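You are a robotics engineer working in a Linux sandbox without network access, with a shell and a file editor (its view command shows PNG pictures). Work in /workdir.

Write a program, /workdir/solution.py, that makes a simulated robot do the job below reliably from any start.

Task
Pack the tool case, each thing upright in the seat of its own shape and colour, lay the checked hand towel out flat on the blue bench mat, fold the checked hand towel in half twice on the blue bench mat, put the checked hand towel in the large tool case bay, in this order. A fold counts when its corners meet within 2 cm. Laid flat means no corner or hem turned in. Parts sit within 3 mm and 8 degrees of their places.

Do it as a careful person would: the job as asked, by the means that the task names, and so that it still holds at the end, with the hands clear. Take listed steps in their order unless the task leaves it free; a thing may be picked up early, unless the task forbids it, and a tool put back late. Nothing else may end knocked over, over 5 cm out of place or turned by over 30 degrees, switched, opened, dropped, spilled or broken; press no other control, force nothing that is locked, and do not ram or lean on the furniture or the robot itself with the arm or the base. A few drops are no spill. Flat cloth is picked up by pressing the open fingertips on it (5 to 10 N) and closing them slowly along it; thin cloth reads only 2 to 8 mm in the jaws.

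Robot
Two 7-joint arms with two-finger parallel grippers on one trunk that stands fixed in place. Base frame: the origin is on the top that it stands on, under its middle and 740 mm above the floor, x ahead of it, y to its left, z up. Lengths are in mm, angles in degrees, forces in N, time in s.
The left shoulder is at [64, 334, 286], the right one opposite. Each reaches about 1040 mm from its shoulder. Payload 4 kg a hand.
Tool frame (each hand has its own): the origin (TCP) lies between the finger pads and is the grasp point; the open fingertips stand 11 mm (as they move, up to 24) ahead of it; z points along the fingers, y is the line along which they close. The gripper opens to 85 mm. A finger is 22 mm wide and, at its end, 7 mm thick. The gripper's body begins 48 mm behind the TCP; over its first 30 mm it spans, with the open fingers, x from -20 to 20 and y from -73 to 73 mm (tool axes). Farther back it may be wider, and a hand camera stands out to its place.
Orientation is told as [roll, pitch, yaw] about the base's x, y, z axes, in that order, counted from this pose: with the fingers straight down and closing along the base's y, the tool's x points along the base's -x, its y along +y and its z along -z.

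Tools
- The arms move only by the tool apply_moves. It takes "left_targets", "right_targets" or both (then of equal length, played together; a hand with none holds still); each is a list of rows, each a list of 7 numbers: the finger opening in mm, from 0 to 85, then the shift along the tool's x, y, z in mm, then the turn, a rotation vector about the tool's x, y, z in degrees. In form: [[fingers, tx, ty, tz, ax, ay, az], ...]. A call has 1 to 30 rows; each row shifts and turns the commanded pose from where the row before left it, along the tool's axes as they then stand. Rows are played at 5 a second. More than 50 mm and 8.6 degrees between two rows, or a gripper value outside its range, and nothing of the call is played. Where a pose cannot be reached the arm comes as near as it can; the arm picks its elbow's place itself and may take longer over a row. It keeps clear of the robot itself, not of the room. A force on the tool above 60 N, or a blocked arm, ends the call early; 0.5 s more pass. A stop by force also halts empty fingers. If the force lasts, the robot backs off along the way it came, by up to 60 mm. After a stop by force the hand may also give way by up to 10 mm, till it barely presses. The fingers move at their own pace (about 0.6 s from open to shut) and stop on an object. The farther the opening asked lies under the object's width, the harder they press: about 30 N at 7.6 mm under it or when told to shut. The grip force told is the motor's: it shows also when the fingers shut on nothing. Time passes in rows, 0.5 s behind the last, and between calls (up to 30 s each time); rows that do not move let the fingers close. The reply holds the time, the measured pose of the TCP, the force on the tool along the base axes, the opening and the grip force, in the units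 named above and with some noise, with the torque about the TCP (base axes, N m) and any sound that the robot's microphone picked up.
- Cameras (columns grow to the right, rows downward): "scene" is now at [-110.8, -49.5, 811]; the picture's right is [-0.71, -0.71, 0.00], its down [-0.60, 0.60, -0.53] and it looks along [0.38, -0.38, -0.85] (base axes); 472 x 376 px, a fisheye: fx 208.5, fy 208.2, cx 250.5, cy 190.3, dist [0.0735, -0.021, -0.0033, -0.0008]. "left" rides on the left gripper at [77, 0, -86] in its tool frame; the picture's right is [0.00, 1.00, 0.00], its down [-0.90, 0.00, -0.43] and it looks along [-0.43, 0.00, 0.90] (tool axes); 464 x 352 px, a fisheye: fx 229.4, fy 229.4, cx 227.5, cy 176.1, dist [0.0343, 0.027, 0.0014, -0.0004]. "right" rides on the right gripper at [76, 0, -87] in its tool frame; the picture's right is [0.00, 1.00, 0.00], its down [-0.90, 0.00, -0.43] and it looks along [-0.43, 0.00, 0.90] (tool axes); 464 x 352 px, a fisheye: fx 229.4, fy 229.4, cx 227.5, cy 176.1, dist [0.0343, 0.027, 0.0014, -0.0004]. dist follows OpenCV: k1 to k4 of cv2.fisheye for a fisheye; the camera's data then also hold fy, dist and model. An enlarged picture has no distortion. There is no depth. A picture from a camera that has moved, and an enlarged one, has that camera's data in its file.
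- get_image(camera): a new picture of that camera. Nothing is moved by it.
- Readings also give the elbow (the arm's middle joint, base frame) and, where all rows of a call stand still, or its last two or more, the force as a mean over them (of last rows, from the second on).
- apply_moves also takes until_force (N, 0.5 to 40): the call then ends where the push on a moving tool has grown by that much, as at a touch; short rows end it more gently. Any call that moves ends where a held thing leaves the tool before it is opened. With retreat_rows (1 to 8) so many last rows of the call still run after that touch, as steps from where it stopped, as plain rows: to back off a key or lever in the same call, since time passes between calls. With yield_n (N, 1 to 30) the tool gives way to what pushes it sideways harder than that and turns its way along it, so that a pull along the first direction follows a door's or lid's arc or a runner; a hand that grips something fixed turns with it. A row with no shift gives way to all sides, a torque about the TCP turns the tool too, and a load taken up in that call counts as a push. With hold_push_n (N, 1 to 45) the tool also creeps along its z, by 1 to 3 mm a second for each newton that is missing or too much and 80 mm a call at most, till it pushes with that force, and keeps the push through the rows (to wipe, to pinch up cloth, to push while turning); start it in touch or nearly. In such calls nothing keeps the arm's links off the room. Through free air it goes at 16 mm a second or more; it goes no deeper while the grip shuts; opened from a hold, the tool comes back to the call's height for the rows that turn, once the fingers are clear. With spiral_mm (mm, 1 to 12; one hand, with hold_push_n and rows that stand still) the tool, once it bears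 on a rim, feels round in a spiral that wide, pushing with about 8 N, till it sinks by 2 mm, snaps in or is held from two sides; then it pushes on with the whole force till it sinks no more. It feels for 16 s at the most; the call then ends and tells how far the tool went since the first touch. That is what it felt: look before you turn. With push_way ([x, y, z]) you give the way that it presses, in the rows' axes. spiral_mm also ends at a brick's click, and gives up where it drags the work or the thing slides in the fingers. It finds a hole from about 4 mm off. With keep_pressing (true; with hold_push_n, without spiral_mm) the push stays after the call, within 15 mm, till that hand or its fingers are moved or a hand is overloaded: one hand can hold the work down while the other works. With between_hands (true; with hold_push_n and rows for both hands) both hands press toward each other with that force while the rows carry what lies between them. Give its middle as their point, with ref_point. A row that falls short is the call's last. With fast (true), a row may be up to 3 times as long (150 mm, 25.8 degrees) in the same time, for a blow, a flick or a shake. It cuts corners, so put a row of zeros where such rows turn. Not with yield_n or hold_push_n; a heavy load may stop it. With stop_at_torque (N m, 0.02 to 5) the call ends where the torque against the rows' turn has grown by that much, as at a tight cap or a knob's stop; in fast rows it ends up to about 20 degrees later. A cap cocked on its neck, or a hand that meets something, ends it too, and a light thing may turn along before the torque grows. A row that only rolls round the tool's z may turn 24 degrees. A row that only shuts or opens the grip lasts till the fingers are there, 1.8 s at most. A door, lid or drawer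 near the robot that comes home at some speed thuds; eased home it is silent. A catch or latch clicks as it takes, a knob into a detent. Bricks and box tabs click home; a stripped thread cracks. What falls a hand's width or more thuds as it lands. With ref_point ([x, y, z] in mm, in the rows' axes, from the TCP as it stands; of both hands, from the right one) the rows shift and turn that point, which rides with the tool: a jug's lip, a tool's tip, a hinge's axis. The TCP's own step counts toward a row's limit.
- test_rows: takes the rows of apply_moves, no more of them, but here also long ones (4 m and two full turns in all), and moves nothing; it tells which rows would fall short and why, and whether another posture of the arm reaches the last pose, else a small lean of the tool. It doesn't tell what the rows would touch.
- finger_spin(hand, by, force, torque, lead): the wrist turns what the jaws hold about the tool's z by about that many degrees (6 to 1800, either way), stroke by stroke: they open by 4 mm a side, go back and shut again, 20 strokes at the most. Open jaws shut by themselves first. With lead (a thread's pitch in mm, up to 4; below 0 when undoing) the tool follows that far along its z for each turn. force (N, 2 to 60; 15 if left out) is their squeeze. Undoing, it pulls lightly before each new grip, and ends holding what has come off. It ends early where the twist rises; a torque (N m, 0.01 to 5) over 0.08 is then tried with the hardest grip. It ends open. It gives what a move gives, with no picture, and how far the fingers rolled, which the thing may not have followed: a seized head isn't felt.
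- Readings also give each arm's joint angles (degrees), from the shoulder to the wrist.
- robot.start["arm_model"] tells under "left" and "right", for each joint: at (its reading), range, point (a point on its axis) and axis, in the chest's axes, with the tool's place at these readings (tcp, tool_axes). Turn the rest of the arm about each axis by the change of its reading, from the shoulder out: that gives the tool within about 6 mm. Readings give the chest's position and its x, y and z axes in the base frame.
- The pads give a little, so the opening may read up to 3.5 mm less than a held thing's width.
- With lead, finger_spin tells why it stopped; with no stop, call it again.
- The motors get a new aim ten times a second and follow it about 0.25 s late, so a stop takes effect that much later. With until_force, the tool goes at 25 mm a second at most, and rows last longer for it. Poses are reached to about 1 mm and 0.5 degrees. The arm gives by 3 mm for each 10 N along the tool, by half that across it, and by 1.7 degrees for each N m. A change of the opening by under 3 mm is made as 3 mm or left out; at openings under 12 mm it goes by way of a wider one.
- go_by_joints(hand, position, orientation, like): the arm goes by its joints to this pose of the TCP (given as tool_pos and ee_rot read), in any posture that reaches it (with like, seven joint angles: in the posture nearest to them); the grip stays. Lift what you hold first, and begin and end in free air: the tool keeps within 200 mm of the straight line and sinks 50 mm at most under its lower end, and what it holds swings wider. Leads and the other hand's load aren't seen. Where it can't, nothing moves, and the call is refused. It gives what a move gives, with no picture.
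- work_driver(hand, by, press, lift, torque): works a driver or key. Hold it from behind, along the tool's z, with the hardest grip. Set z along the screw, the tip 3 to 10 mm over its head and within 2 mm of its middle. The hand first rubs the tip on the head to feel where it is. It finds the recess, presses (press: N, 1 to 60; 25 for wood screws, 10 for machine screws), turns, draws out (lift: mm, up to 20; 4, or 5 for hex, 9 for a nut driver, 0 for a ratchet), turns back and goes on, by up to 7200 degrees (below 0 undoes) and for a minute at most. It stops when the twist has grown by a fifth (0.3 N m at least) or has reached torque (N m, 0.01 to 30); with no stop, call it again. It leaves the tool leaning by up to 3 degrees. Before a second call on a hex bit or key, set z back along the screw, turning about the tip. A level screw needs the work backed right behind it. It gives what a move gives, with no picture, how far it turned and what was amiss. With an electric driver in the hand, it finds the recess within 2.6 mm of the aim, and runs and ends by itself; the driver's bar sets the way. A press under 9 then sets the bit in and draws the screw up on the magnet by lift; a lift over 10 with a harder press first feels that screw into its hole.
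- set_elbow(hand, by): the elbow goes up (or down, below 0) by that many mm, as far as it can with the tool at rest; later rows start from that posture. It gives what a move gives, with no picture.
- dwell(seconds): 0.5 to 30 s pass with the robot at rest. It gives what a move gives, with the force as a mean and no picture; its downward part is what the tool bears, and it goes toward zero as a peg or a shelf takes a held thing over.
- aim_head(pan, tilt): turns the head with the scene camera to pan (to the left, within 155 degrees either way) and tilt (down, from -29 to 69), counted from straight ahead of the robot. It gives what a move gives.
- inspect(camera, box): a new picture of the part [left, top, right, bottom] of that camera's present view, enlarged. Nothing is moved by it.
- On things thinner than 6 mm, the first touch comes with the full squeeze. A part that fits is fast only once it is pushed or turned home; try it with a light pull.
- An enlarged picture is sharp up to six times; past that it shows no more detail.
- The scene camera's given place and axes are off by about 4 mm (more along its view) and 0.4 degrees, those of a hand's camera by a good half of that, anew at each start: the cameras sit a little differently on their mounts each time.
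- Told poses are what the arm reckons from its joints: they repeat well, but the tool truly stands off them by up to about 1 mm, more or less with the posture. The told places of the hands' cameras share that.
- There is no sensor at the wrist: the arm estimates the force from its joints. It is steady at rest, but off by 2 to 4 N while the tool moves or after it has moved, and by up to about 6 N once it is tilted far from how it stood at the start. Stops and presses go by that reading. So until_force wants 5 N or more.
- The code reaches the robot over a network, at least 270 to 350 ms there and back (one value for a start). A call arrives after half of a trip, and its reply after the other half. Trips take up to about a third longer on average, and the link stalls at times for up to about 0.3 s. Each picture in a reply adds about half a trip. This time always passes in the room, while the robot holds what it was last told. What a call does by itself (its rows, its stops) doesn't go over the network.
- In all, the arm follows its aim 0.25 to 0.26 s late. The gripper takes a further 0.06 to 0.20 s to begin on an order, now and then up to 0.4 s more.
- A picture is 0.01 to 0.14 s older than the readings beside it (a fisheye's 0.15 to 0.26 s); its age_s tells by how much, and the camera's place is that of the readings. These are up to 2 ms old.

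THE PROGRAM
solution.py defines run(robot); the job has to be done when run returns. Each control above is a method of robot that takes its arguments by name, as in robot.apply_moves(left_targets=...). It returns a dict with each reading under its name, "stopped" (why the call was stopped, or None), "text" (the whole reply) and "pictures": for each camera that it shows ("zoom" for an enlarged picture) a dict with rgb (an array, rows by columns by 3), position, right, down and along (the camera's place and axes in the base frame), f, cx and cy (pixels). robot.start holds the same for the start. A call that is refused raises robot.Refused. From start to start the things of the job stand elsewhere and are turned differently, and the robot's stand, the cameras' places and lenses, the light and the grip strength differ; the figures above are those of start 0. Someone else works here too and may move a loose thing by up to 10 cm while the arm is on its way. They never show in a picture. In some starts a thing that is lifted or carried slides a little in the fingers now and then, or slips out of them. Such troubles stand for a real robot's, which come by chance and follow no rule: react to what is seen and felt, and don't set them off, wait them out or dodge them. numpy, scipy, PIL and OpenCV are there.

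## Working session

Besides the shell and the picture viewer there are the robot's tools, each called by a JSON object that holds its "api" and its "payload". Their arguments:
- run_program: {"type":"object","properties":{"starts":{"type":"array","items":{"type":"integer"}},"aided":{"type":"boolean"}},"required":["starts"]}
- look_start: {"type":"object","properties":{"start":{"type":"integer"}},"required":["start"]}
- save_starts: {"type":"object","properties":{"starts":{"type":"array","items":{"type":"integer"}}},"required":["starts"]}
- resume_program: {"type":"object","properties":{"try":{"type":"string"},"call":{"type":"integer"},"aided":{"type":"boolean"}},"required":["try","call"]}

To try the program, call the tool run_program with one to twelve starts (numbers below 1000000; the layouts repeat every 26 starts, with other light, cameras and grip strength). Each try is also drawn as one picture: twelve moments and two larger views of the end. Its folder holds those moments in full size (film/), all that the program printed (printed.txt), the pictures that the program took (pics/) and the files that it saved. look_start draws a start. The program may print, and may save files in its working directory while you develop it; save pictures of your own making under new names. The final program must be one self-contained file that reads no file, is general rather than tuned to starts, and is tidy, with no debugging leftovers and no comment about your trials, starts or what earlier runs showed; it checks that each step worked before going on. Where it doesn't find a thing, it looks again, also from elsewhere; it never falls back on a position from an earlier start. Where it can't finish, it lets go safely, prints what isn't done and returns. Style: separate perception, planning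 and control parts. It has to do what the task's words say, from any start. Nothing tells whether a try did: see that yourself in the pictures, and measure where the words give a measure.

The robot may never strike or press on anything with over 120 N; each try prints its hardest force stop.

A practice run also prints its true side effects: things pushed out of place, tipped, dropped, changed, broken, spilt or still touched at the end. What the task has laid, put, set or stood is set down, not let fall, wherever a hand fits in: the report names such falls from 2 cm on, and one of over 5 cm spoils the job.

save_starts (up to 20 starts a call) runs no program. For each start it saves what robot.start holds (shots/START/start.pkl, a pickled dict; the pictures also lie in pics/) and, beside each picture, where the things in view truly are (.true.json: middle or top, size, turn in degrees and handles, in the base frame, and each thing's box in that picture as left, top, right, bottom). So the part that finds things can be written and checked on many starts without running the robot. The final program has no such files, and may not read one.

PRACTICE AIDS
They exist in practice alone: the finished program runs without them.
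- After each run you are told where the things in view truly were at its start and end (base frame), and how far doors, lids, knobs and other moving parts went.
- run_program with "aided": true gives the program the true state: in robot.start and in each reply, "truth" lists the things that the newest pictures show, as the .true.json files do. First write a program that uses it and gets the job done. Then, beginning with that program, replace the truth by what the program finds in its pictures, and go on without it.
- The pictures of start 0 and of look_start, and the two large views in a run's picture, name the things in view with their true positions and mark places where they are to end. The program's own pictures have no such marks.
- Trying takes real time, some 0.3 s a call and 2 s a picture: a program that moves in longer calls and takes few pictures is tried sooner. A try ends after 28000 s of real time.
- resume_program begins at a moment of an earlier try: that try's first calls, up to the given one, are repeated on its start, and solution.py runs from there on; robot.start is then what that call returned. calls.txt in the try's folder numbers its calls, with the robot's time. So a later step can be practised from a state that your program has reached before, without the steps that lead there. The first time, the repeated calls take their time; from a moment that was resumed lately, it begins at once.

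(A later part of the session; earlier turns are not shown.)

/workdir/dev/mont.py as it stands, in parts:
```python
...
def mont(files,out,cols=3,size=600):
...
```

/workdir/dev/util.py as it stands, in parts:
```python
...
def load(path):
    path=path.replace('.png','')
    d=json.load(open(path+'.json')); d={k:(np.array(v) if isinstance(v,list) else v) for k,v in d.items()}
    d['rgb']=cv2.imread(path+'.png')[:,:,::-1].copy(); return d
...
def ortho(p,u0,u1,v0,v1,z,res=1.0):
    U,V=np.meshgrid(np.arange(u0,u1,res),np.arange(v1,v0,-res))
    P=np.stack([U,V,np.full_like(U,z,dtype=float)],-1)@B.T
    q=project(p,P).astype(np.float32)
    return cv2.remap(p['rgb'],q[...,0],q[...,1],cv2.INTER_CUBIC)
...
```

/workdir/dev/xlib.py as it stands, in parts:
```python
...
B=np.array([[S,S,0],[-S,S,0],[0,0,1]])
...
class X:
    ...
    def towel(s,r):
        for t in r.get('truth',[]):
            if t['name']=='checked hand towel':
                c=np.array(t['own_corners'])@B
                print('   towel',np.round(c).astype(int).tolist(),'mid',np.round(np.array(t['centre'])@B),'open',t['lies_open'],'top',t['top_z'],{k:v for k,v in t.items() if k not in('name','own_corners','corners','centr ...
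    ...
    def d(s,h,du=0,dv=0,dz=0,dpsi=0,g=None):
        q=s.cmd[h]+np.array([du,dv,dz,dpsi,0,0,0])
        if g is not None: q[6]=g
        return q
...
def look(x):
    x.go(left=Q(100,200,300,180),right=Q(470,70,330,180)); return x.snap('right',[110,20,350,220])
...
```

View /workdir/view/b.png

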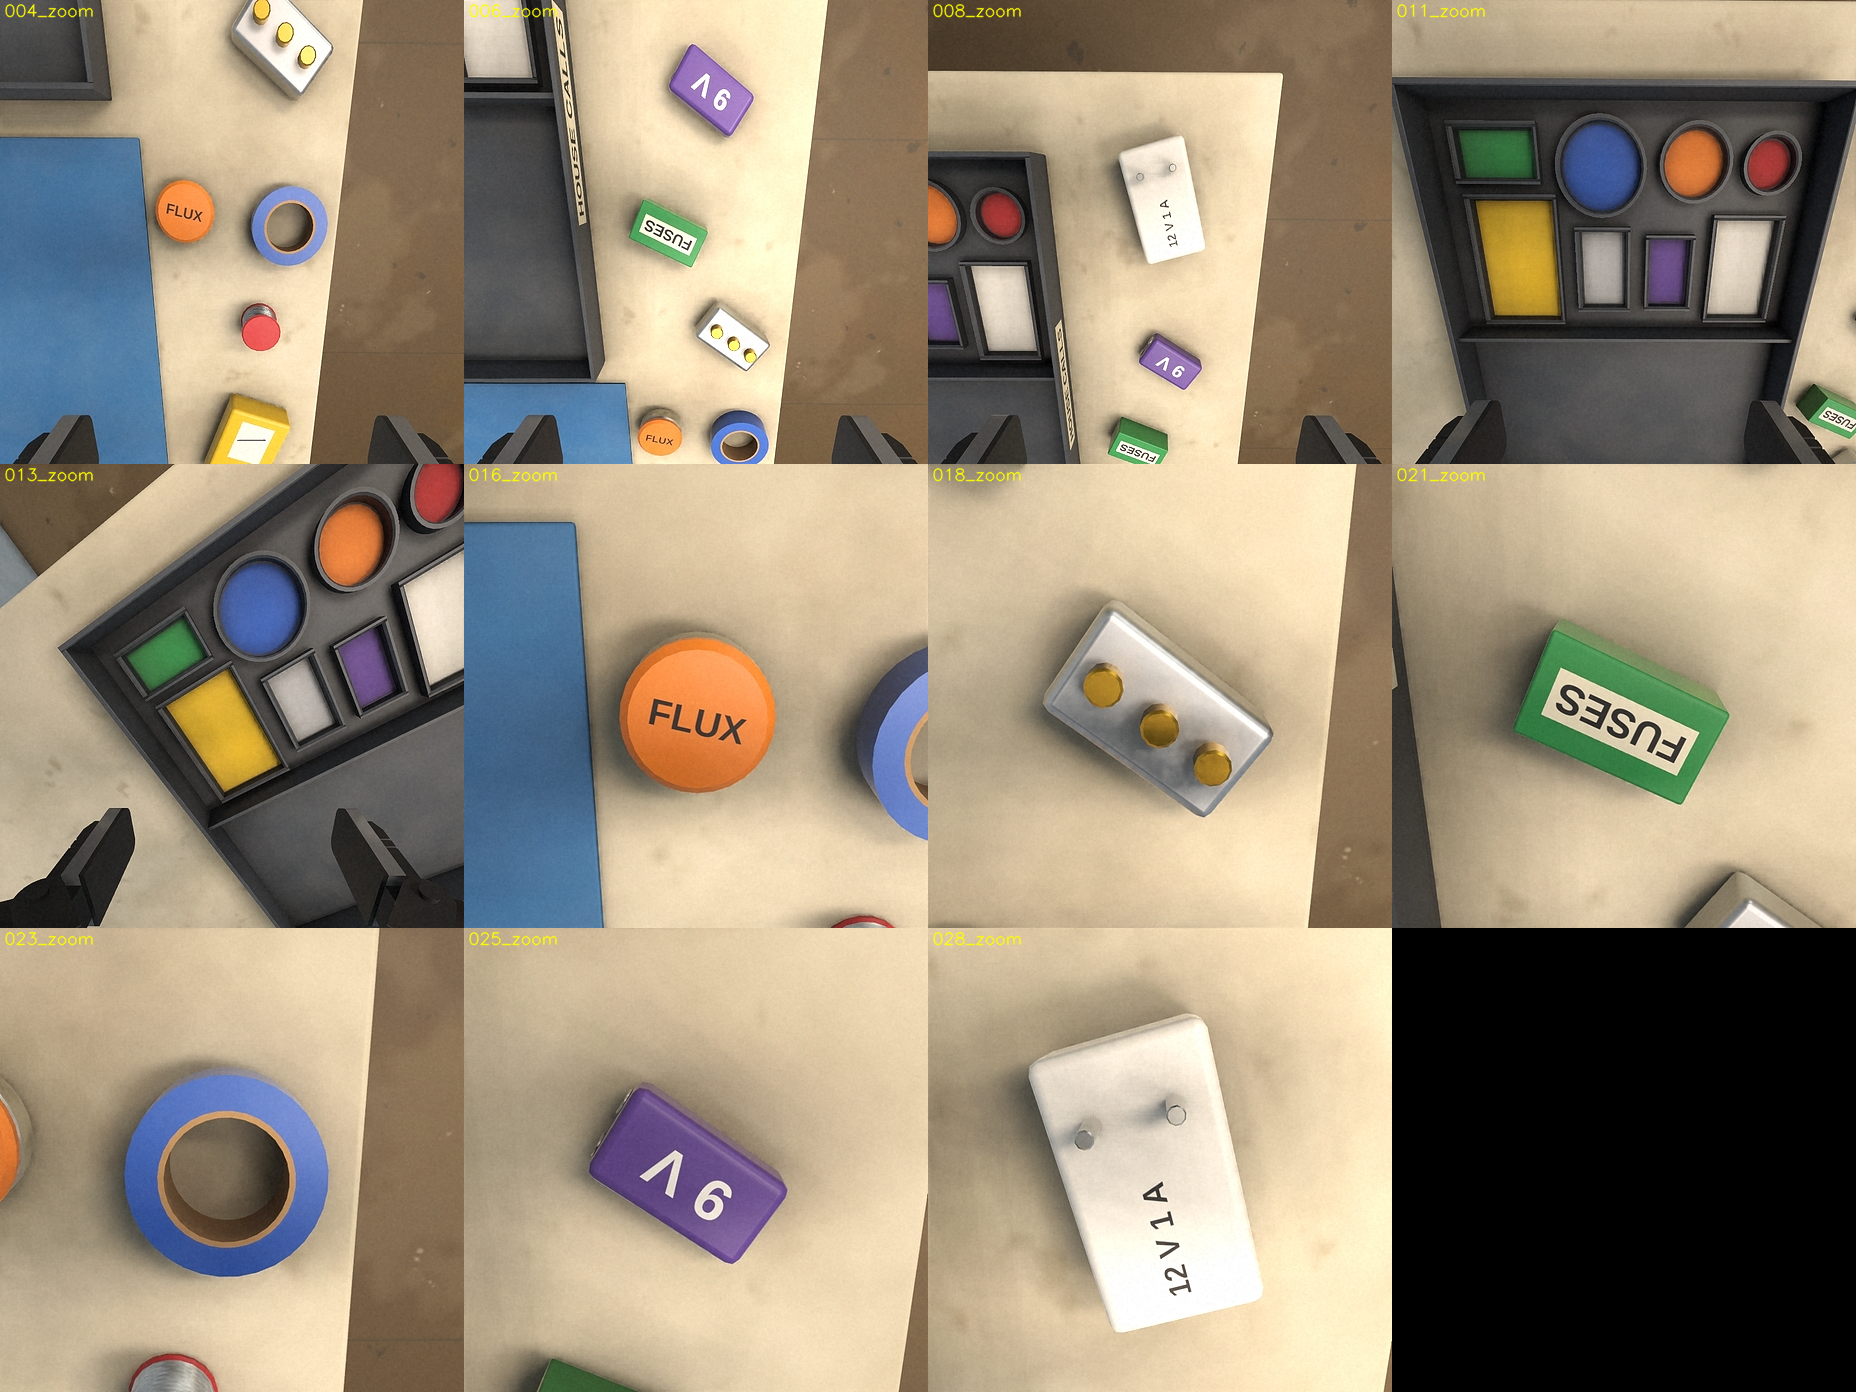

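View /workdir/view/a.png

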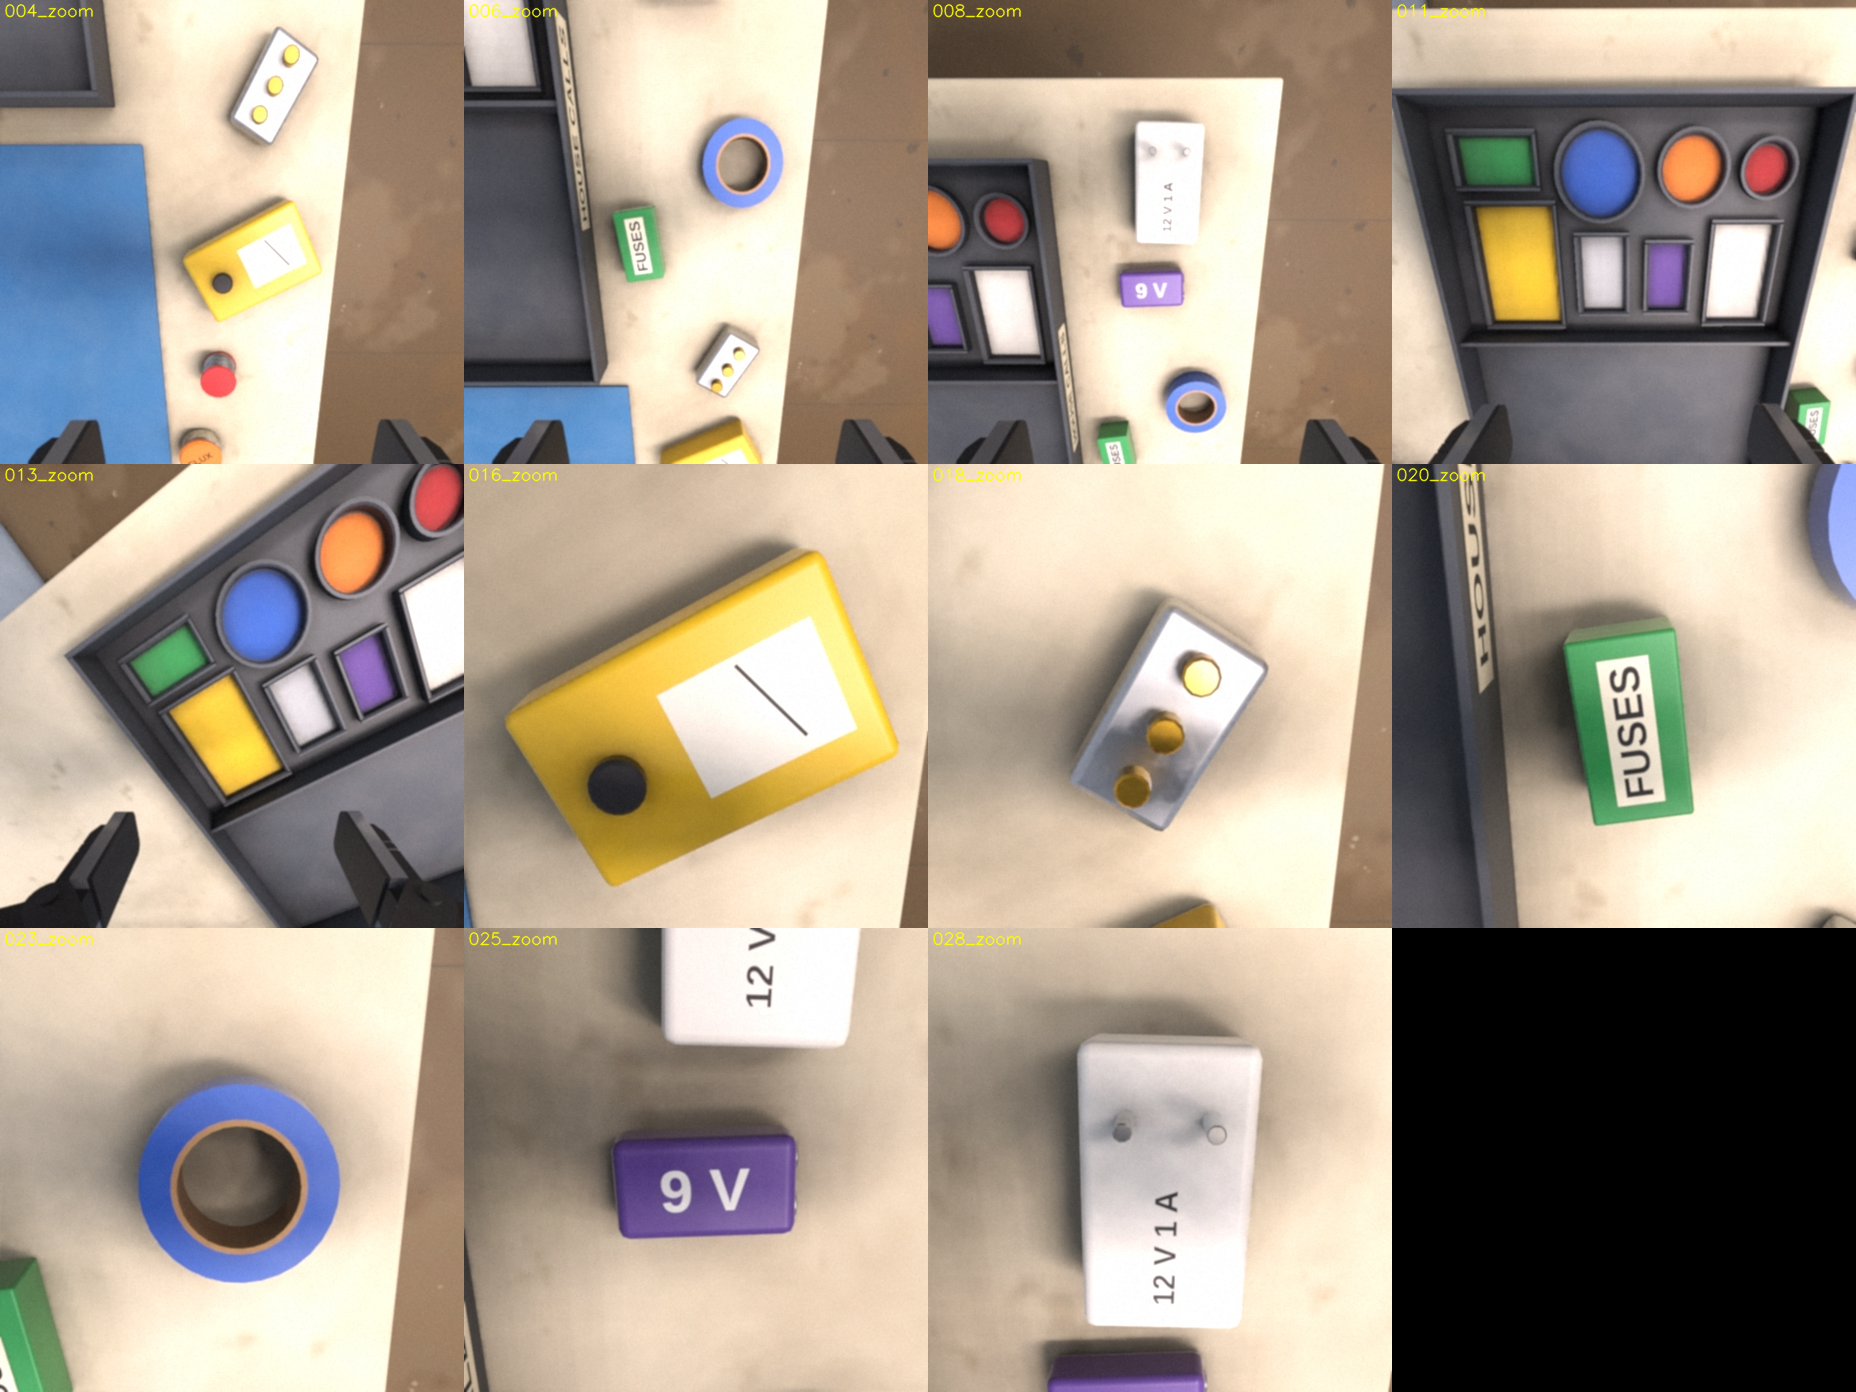

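```bash
cd /workdir; python3 - <<'E'
import json,glob,numpy as np,pickle
S=np.sqrt(.5);B=np.array([[S,S,0],[-S,S,0],[0,0,1]])
base=np.array([60,-330,0])@B
for s in range(26):
    T={}
    for f in glob.glob(f'shots/{s}/pics/*.true.json'):
        for t in json.load(open(f))['things']: T[t['name']]=t
    out=[]
    for n,t in T.items():
        if 'size' in t and len(t['size'])==3 and n!='tool case':
            c=np.array(t['centre'])@B; d=c-base; r=np.hypot(*d[:2])
            yaw=t['yaw']+45+(90 if n=='fuse carton' else 0)
            if r<260: out.append(f"{n.split()[1]} r{r:.0f} b{np.degrees(np.arctan2(d[1],d[0])):.0f} long{(yaw-np.degrees(np.arctan2(d[1],d[0]))+90)%180-90:.0f}")
    st=pickle.load(open(f'shots/{s}/start.pkl','rb'))
    print(s,len(T),out, np.round(np.array(st['left_tool_pos'])@B),np.round(np.array(st['right_tool_pos'])@B),st['head pan, tilt'])
print(st['arm_model']['right'])
E
```

```text
0 11 ['reel r163 b2 long82'] [291. 239. 258.] [ 701. -405.  304.] [-45.2, 57.8]
1 12 ['reel r159 b6 long59', 'tin r238 b2 long1'] [295. 234. 252.] [ 697. -131.  294.] [-50.3, 62.5]
2 11 ['reel r218 b5 long74', 'tin r141 b15 long-73'] [292. 237. 256.] [ 589. -345.  311.] [-58.6, 42.6]
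3 12 ['reel r139 b8 long24'] [294. 235. 337.] [620. -95. 338.] [-47.7, 63.5]
4 11 ['finder r210 b7 long-3', 'splitter r183 b-12 long15'] [443. 314. 254.] [ 700. -405.  281.] [-30.6, 43.6]
5 11 ['reel r206 b-8 long-58'] [274. 258. 257.] [ 699. -406.  292.] [-21.3, 41.3]
6 12 ['reel r256 b-3 long82', 'finder r143 b-2 long-17'] [436. 325. 302.] [ 701. -117.  273.] [-7.7, 68.8]
7 12 ['reel r257 b9 long80', 'finder r157 b-1 long-72'] [280. 250. 264.] [ 732. -121.  264.] [-46.1, 38.6]
8 12 ['reel r174 b4 long4'] [422. 342. 294.] [ 735. -158.  304.] [-46.2, 56.5]
9 12 ['finder r235 b-1 long-89'] [289. 241. 241.] [684. -76. 328.] [-7.7, 62.7]
10 11 ['reel r175 b10 long72'] [280. 251. 244.] [ 701. -405.  238.] [-15.0, 68.8]
11 11 ['reel r119 b10 long-52', 'finder r248 b3 long76'] [396. 373. 298.] [ 698. -407.  248.] [-30.8, 52.8]
12 12 ['reel r226 b1 long-11'] [276. 255. 269.] [623. -56. 341.] [-48.6, 68.8]
13 12 ['reel r159 b8 long-10'] [296. 232. 255.] [ 700. -406.  287.] [-32.0, 39.8]
14 12 ['reel r81 b178 long34', 'finder r170 b-178 long-13', 'tin r196 b11 long61', 'splitter r104 b-5 long40', 'carton r200 b-4 long-9'] [430. 331. 289.] [623. -70. 310.] [-6.8, 69.0]
15 12 ['reel r186 b7 long42'] [382. 255. 266.] [ 742. -129.  314.] [-35.5, 61.1]
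16 11 ['reel r163 b1 long57', 'finder r256 b-3 long-11'] [390. 378. 307.] [ 698. -407.  275.] [-30.5, 61.8]
17 11 ['reel r156 b-6 long8', 'finder r222 b-1 long87'] [402. 366. 296.] [ 701. -405.  274.] [-48.3, 51.2]
18 11 ['reel r161 b-13 long-53', 'tin r222 b-2 long88'] [271. 261. 262.] [ 589. -347.  338.] [-49.5, 66.8]
19 11 ['reel r187 b-8 long15', 'finder r250 b-2 long-86'] [431. 331. 299.] [ 699. -406.  249.] [-9.6, 46.9]
20 12 ['finder r164 b3 long-64'] [302. 225. 262.] [ 747. -162.  343.] [-10.6, 68.3]
21 12 ['reel r249 b-12 long-14', 'finder r147 b1 long52'] [446. 310. 249.] [ 743. -119.  294.] [-5.9, 47.7]
22 13 ['reel r110 b21 long-37', 'tin r204 b2 long19'] [266. 266. 238.] [744. -94. 267.] [-46.2, 51.2]
23 11 ['reel r143 b7 long-55', 'finder r256 b1 long61'] [397. 371. 282.] [ 701. -405.  294.] [-5.8, 46.1]
24 11 ['reel r149 b1 long-11', 'finder r243 b-1 long-86'] [312. 210. 347.] [ 700. -406.  256.] [-36.3, 61.5]
25 11 ['reel r225 b0 long-87', 'splitter r133 b-9 long30'] [293. 237. 237.] [ 588. -349.  314.] [-42.8, 58.9]
{'at': [-51.46, 6.06, 23.33, 99.16, -2.52, 75.32, -104.73], 'range': [[-175.0, 175.0], [-126.0, 126.0], [-175.0, 175.0], [2.0, 145.0], [-175.0, 175.0], [-117.0, 117.0], [-175.0, 175.0]], 'point': [[60.0, -330.0, -128.3], [55.8, -333.3, 0.0], [64.6, -354.7, 209.2], [84.6, -370.4, 418.2], [141.9, -563.7, 365.0], [168.1, -662.8, 338.1], [168.4, -662.6, 170.6]], 'axis': [[0.0, 0.0, 1.0], [0.7821, 0.6231, 0.0], [-0.0658, 0.0826, -0.9944], [0.9636, 0.2642, -0.0418], [-0.2455, 0.9355, 0.254], [0.9673, 0.2536, 0.0007], [-0.0005, -0.0007, 1.0]], 'slides': [False, False, False, False, False, False, False], 'tcp': [168.4, -662.5, 28.6], 'tool_axes': [[-1.0, 0.0007, -0.0005], [0.0007, 1.0, 0.0007], [0.0005, 0.0007, -1.0]]}
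```

```bash
mkdir -p /workdir/src; cd /workdir; cat > dev/t1.py <<'E'
import sys,pickle,numpy as np,cv2
sys.path.insert(0,'dev'); from util import *; from mont import mont
ims=[]
for s in (6,2,13,21):
    d,T=pickle.load(open(f'runs/014_start{s}/data.pkl','rb'))
    p=d[3][0]
    ims.append(ortho(p,845,1010,-115,145,5,.35)[:,:,::-1])
    print(p['position']@B)
p=d[3][0]
mont(ims,'view/a.png',4,750)
E
python3 dev/t1.py
```

```text
[953.81633714  15.06137444 255.3       ]
[957.63471376  12.65721138 255.8       ]
[955.30126138  13.15218613 256.6       ]
[956.64476427  12.65721138 255.1       ]
```

View /workdir/view/a.png

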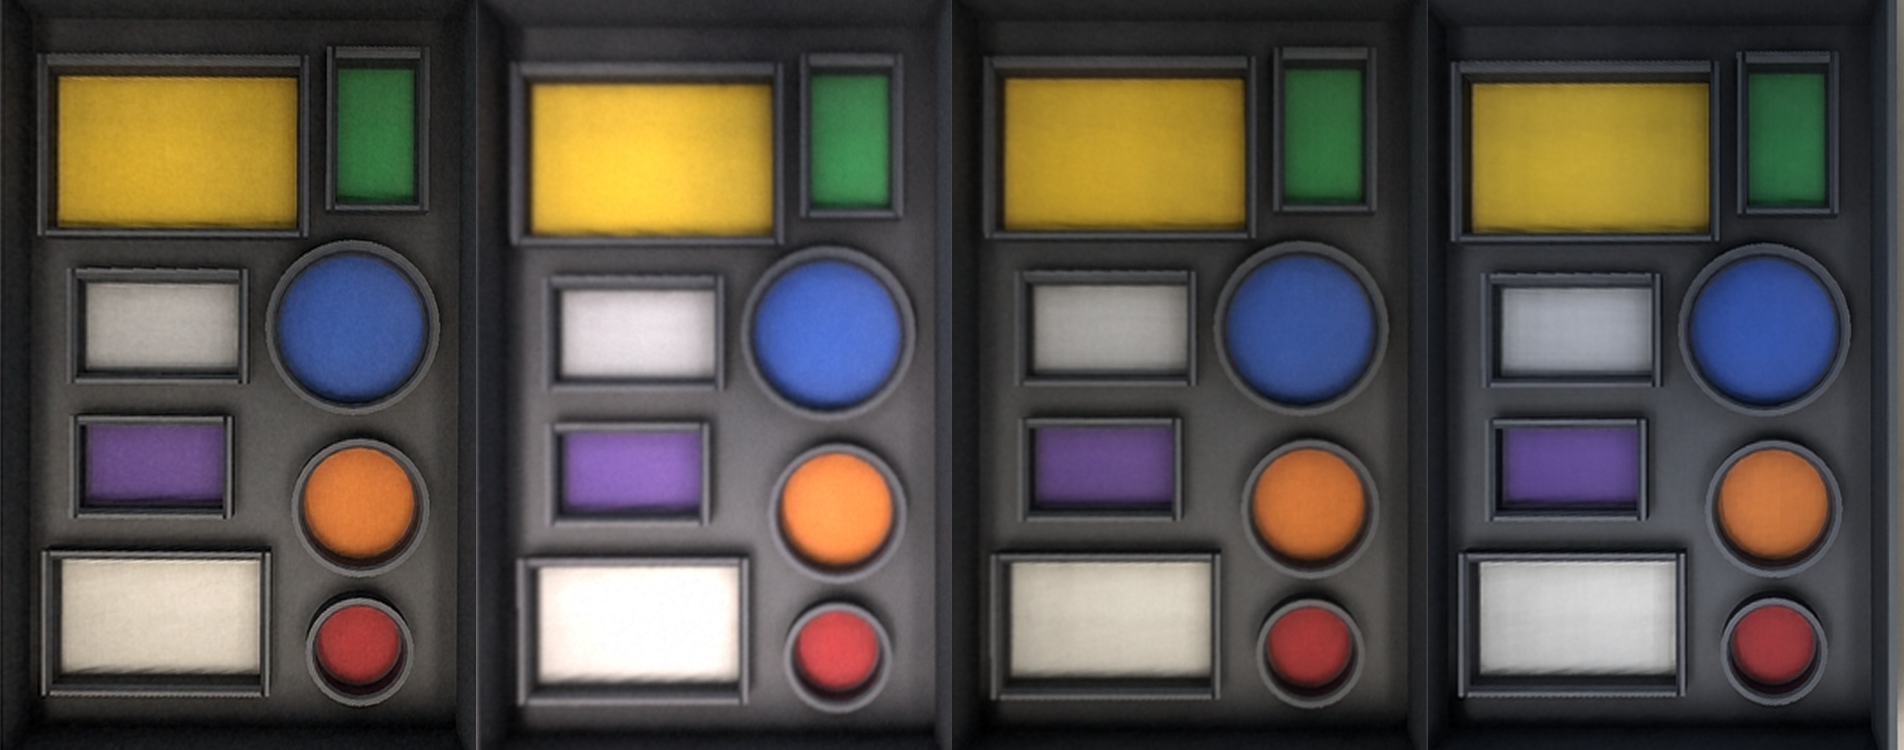

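```bash
cd /workdir; cat > src/a_base.py <<'E'
"""Pack the tool case, then spread, fold and stow the checked hand towel.

All work is done in a bench frame that is found from the blue mat: it shares the
base frame's origin and z, and its first axis runs along the mat toward the case.
Lengths are in mm, angles in degrees, forces in N.
"""
from dataclasses import dataclass, replace

import cv2
import numpy as np
from scipy.optimize import least_squares
from scipy.spatial.transform import Rotation


# =============================================================================
# The things of the job, and plain geometry
# =============================================================================

@dataclass(frozen=True)
class Kind:
    """A part: its footprint, its heights and how it and its seat look."""
    name: str
    length: float
    width: float
    body: float          # height of the body that the fingers can hold
    height: float        # height with knob, posts or prongs
    coloured_from: float  # the part shows its own colour from this height up
    hue: float = None    # None for white and grey things
    round: bool = False


KINDS = (
    Kind("meter battery", 46, 26, 17, 17, 0, hue=266),
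    Kind("tape roll", 50, 50, 19, 19, 0, hue=225, round=True),
    Kind("flux tin", 38, 38, 22, 22, 16, hue=24, round=True),
    Kind("fuse carton", 46, 26, 24, 24, 0, hue=135),
    Kind("aerial splitter", 52, 30, 18, 28, 17),
    Kind("solder reel", 28, 28, 30, 30, 28, hue=358, round=True),
    Kind("signal finder", 82, 52, 28, 34, 0, hue=47),
    Kind("power adaptor", 68, 40, 30, 46, 29),
)

MAT_TOP = 3.0
CASE_SIZE = (330.0, 250.0)
CASE_FLOOR, CASE_TOP, CASE_WALL = 5.0, 36.0, 5.0
RIM_TOP, RIM_PLAY, RIM_WALL = 13.0, 2.0, 3.0


def unit(angle):
    angle = np.radians(angle)
    return np.stack([np.cos(angle), np.sin(angle)], -1)


def heading(vector):
    return np.degrees(np.arctan2(vector[..., 1], vector[..., 0]))


def wrap(angle, period=360.0):
    return (angle + period / 2) % period - period / 2


def turned(points, angle):
    """Points in the plane, turned about the origin; both arguments broadcast."""
    c, s = np.cos(np.radians(angle)), np.sin(np.radians(angle))
    x, y = points[..., 0], points[..., 1]
    return np.stack([c * x - s * y, s * x + c * y], -1)


def norm(vectors):
    return np.linalg.norm(vectors, axis=-1)


def at_height(points, z):
    points = np.asarray(points, float)
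    return np.concatenate([points, np.broadcast_to(z, points.shape[:-1])[..., None]], -1)


def about_z(angle):
    return Rotation.from_euler("z", angle, degrees=True).as_matrix()


@dataclass(eq=False)
class Placed:
    """Where a part or its seat is: middle, direction of its length, height of its foot."""
    kind: Kind
    at: np.ndarray
    yaw: float = 0.0
    foot: float = 0.0
    score: float = 0.0


def outline(kind, count=64):
    """Points round a part's footprint, with their outward normals."""
    if kind.round:
        normals = unit(np.arange(count) * 360.0 / count)
        return normals * kind.length / 2, normals
    half = np.array([kind.length, kind.width]) / 2
    points, normals = [], []
    for axis in (0, 1):
        share = half[1 - axis] / half.sum()
        along = np.linspace(-1, 1, max(4, round(count * share / 2))) * (half[1 - axis] - 3)
        for sign in (-1, 1):
            normal = np.eye(2)[axis] * sign
            points.append(normal * half + np.outer(along, np.eye(2)[1 - axis]))
            normals.append(np.tile(normal, (len(along), 1)))
    return np.vstack(points), np.vstack(normals)
E
cat > src/b_see.py <<'E'


# =============================================================================
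# Perception: pictures and plan views
# =============================================================================

class View:
    """A picture with its camera's place and axes (right, down, along) in the bench frame."""

    def __init__(self, picture, position, axes):
        self.picture, self.position, self.axes = picture, position, axes
        self.rgb = np.ascontiguousarray(picture["rgb"]).astype(np.float32)

    def pixels(self, points):
        x, y, z = np.moveaxis((points - self.position) @ self.axes, -1, 0)
        lens = self.picture
        if lens.get("model") == "fisheye":
            radius = np.hypot(x, y) + 1e-9
            angle = np.arctan2(radius, z)
            bent = angle * (1 + sum(k * angle ** (2 * i + 2) for i, k in enumerate(lens["dist"])))
            scale = np.where(angle < 1.15, bent / radius, 1e6)
        else:
            scale = 1 / np.maximum(z, 1e-3)
        return np.stack([lens["cx"] + lens["f"] * x * scale,
                         lens["cy"] + lens.get("fy", lens["f"]) * y * scale], -1)

    def shows(self, points, margin=2):
        pixels = self.pixels(points)
        size = np.array(self.rgb.shape[1::-1])
        return np.all((pixels > margin) & (pixels < size - 1 - margin), -1)


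class Plan:
    """A view redrawn as seen from straight above, true to scale at height z."""

    def __init__(self, view, middle, size, z, step):
        self.view, self.z, self.step = view, z, step
        self.corner = np.asarray(middle, float) - np.asarray(size) / 2
        columns, rows = np.ceil(np.broadcast_to(size, 2) / step).astype(int)
        self.grid = self.corner + step * np.stack(np.meshgrid(np.arange(columns), np.arange(rows)), -1)
        points = at_height(self.grid, z)
        pixels = view.pixels(points).astype(np.float32)
        self.rgb = cv2.remap(view.rgb, pixels, None, cv2.INTER_LINEAR, borderMode=cv2.BORDER_REPLICATE)
        self.seen = view.shows(points)

    def blur(self, image, sigma):
        return cv2.GaussianBlur(np.asarray(image, np.float32), (0, 0), sigma / self.step)

    def disc(self, diameter):
        size = int(diameter / self.step) // 2 * 2 + 1
        return cv2.getStructuringElement(cv2.MORPH_ELLIPSE, (size, size))

    def closed(self, mask, gap):
        return cv2.morphologyEx(mask.astype(np.uint8), cv2.MORPH_CLOSE, self.disc(gap)) > 0

    def opened(self, mask, width):
        return cv2.morphologyEx(mask.astype(np.uint8), cv2.MORPH_OPEN, self.disc(width)) > 0

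    def sample(self, image, points):
        cells = ((points - self.corner) / self.step).astype(np.float32)
        flat = cells.reshape(-1, cells.shape[-2], 2)
        values = cv2.remap(np.asarray(image, np.float32), flat, None, cv2.INTER_LINEAR)
        return values.reshape(cells.shape[:-1] + np.shape(image)[2:])

    def where(self, points, z):
        """Where points that lie at another height show in this plan."""
        eye = self.view.position
        scale = (eye[2] - self.z) / (eye[2] - np.asarray(z, float))
        return eye[:2] + (points - eye[:2]) * scale[..., None]

    def blobs(self, mask, least_area):
        """Outer contours of a mask's patches, the largest first."""
        found, _ = cv2.findContours(mask.astype(np.uint8), cv2.RETR_EXTERNAL, cv2.CHAIN_APPROX_NONE)
        contours = [self.corner + self.step * c[:, 0].astype(float) for c in found]
        return sorted((c for c in contours if area(c) >= least_area), key=area, reverse=True)

    def filled(self, contour):
        mask = np.zeros(self.seen.shape, np.uint8)
        cv2.fillPoly(mask, [np.round((contour - self.corner) / self.step).astype(np.int32)], 1)
        return mask > 0


def area(contour):
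    return cv2.contourArea(contour.astype(np.float32))


def rectangle(contour):
    """Middle, length, width and direction of the smallest rectangle round a contour."""
    middle, (a, b), angle = cv2.minAreaRect(contour.astype(np.float32))
    return np.array(middle), max(a, b), min(a, b), wrap(angle if a >= b else angle + 90, 180)


def ramp(value, low, high):
    return np.clip((value - low) / (high - low), 0, 1)


def hue_likeness(rgb, hue, spread=13.0, least_saturation=0.42):
    h, s, v = cv2.split(cv2.cvtColor(rgb, cv2.COLOR_RGB2HSV))
    return (ramp(np.abs(wrap(h - hue)), spread + 5, spread - 5)
            * ramp(s, least_saturation - 0.1, least_saturation + 0.1) * ramp(v, 25, 50))


def chroma(rgb):
    """Two colour channels that shading leaves alone: warmth and greenness."""
    r, g, b = cv2.split(np.log(rgb + 12))
    return np.dstack([r - b, g - (r + b) / 2])


class Edges:
    """How strong an edge is, at any place of a plan and across any direction."""

    def __init__(self, plan, channels, sigma):
        smooth = np.atleast_3d(plan.blur(channels, sigma))
        gy, gx = np.gradient(smooth * 2.5 * sigma, plan.step, axis=(0, 1))
        inside = cv2.erode(plan.seen.astype(np.uint8), plan.disc(3 * sigma))
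        self.tensor = np.dstack([(gx * gx).sum(2), (gx * gy).sum(2), (gy * gy).sum(2)]) * inside[..., None]
        self.plan = plan

    def across(self, points, normals):
        xx, xy, yy = np.moveaxis(self.plan.sample(self.tensor, points), -1, 0)
        nx, ny = normals[..., 0], normals[..., 1]
        square = xx * nx * nx + 2 * xy * nx * ny + yy * ny * ny
        sideways = xx + yy - square
        strength = np.sqrt(np.maximum(square - sideways, 0))
        return strength / (1 + strength)


def best_pose(score, start, shift, turn, rounds=3):
    """Grid search, coarse to fine, for the (x, y, yaw) with the highest score."""
    best = np.array(start, float)
    steps = np.array([shift, shift, turn], float)
    for _ in range(rounds):
        axes = [np.linspace(-s, s, 7) if s else np.zeros(1) for s in steps]
        poses = best + np.stack(np.meshgrid(*axes), -1).reshape(-1, 3)
        scores = score(poses)
        best, steps = poses[np.argmax(scores)], steps / 3
    return best, float(scores.max())
E
cat > dev/t2.py <<'E'
import sys,pickle,numpy as np,cv2
sys.path.insert(0,'dev'); from util import B; from mont import mont
exec(open('src/a_base.py').read()+open('src/b_see.py').read())
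def V(p): return View(p,np.array(p['position'])@B,B.T@np.array([p['right'],p['down'],p['along']]).T)
def truth(T,k):
    t=T[k.name]; return np.r_[(np.array(t['centre'])@B)[:2],t['yaw']+45+(90 if k.name=='fuse carton' else 0)]
if __name__=='__main__':
  ims=[]
  for kn in (4,7,2,5):
    k=KINDS[kn]
    for s in (6,2,13,21):
        d,T=pickle.load(open(f'runs/014_start{s}/data.pkl','rb'))
        t=truth(T,k); c=[]
        for p,q in d:
            v=V(p)
            if v.shows(at_height(t[:2],20),40): c.append((norm(v.position-at_height(t[:2],20)),v))
        c.sort(key=lambda a:a[0])
        for _,v in (c[:1]+c[-1:]):
            pl=Plan(v,t[:2],100,k.body,.45)
            im=np.clip(pl.rgb,0,255).astype(np.uint8)[:,:,::-1].copy()
            P,N=outline(k); P=turned(P,t[2])+t[:2]
            for a in (P-pl.corner)/pl.step: im[int(round(a[1])),int(round(a[0]))]=(0,0,255)
            ims.append(im)
  mont(ims,'view/a.png',8,235)
E
python3 dev/t2.py
```

```text
(no output)
```

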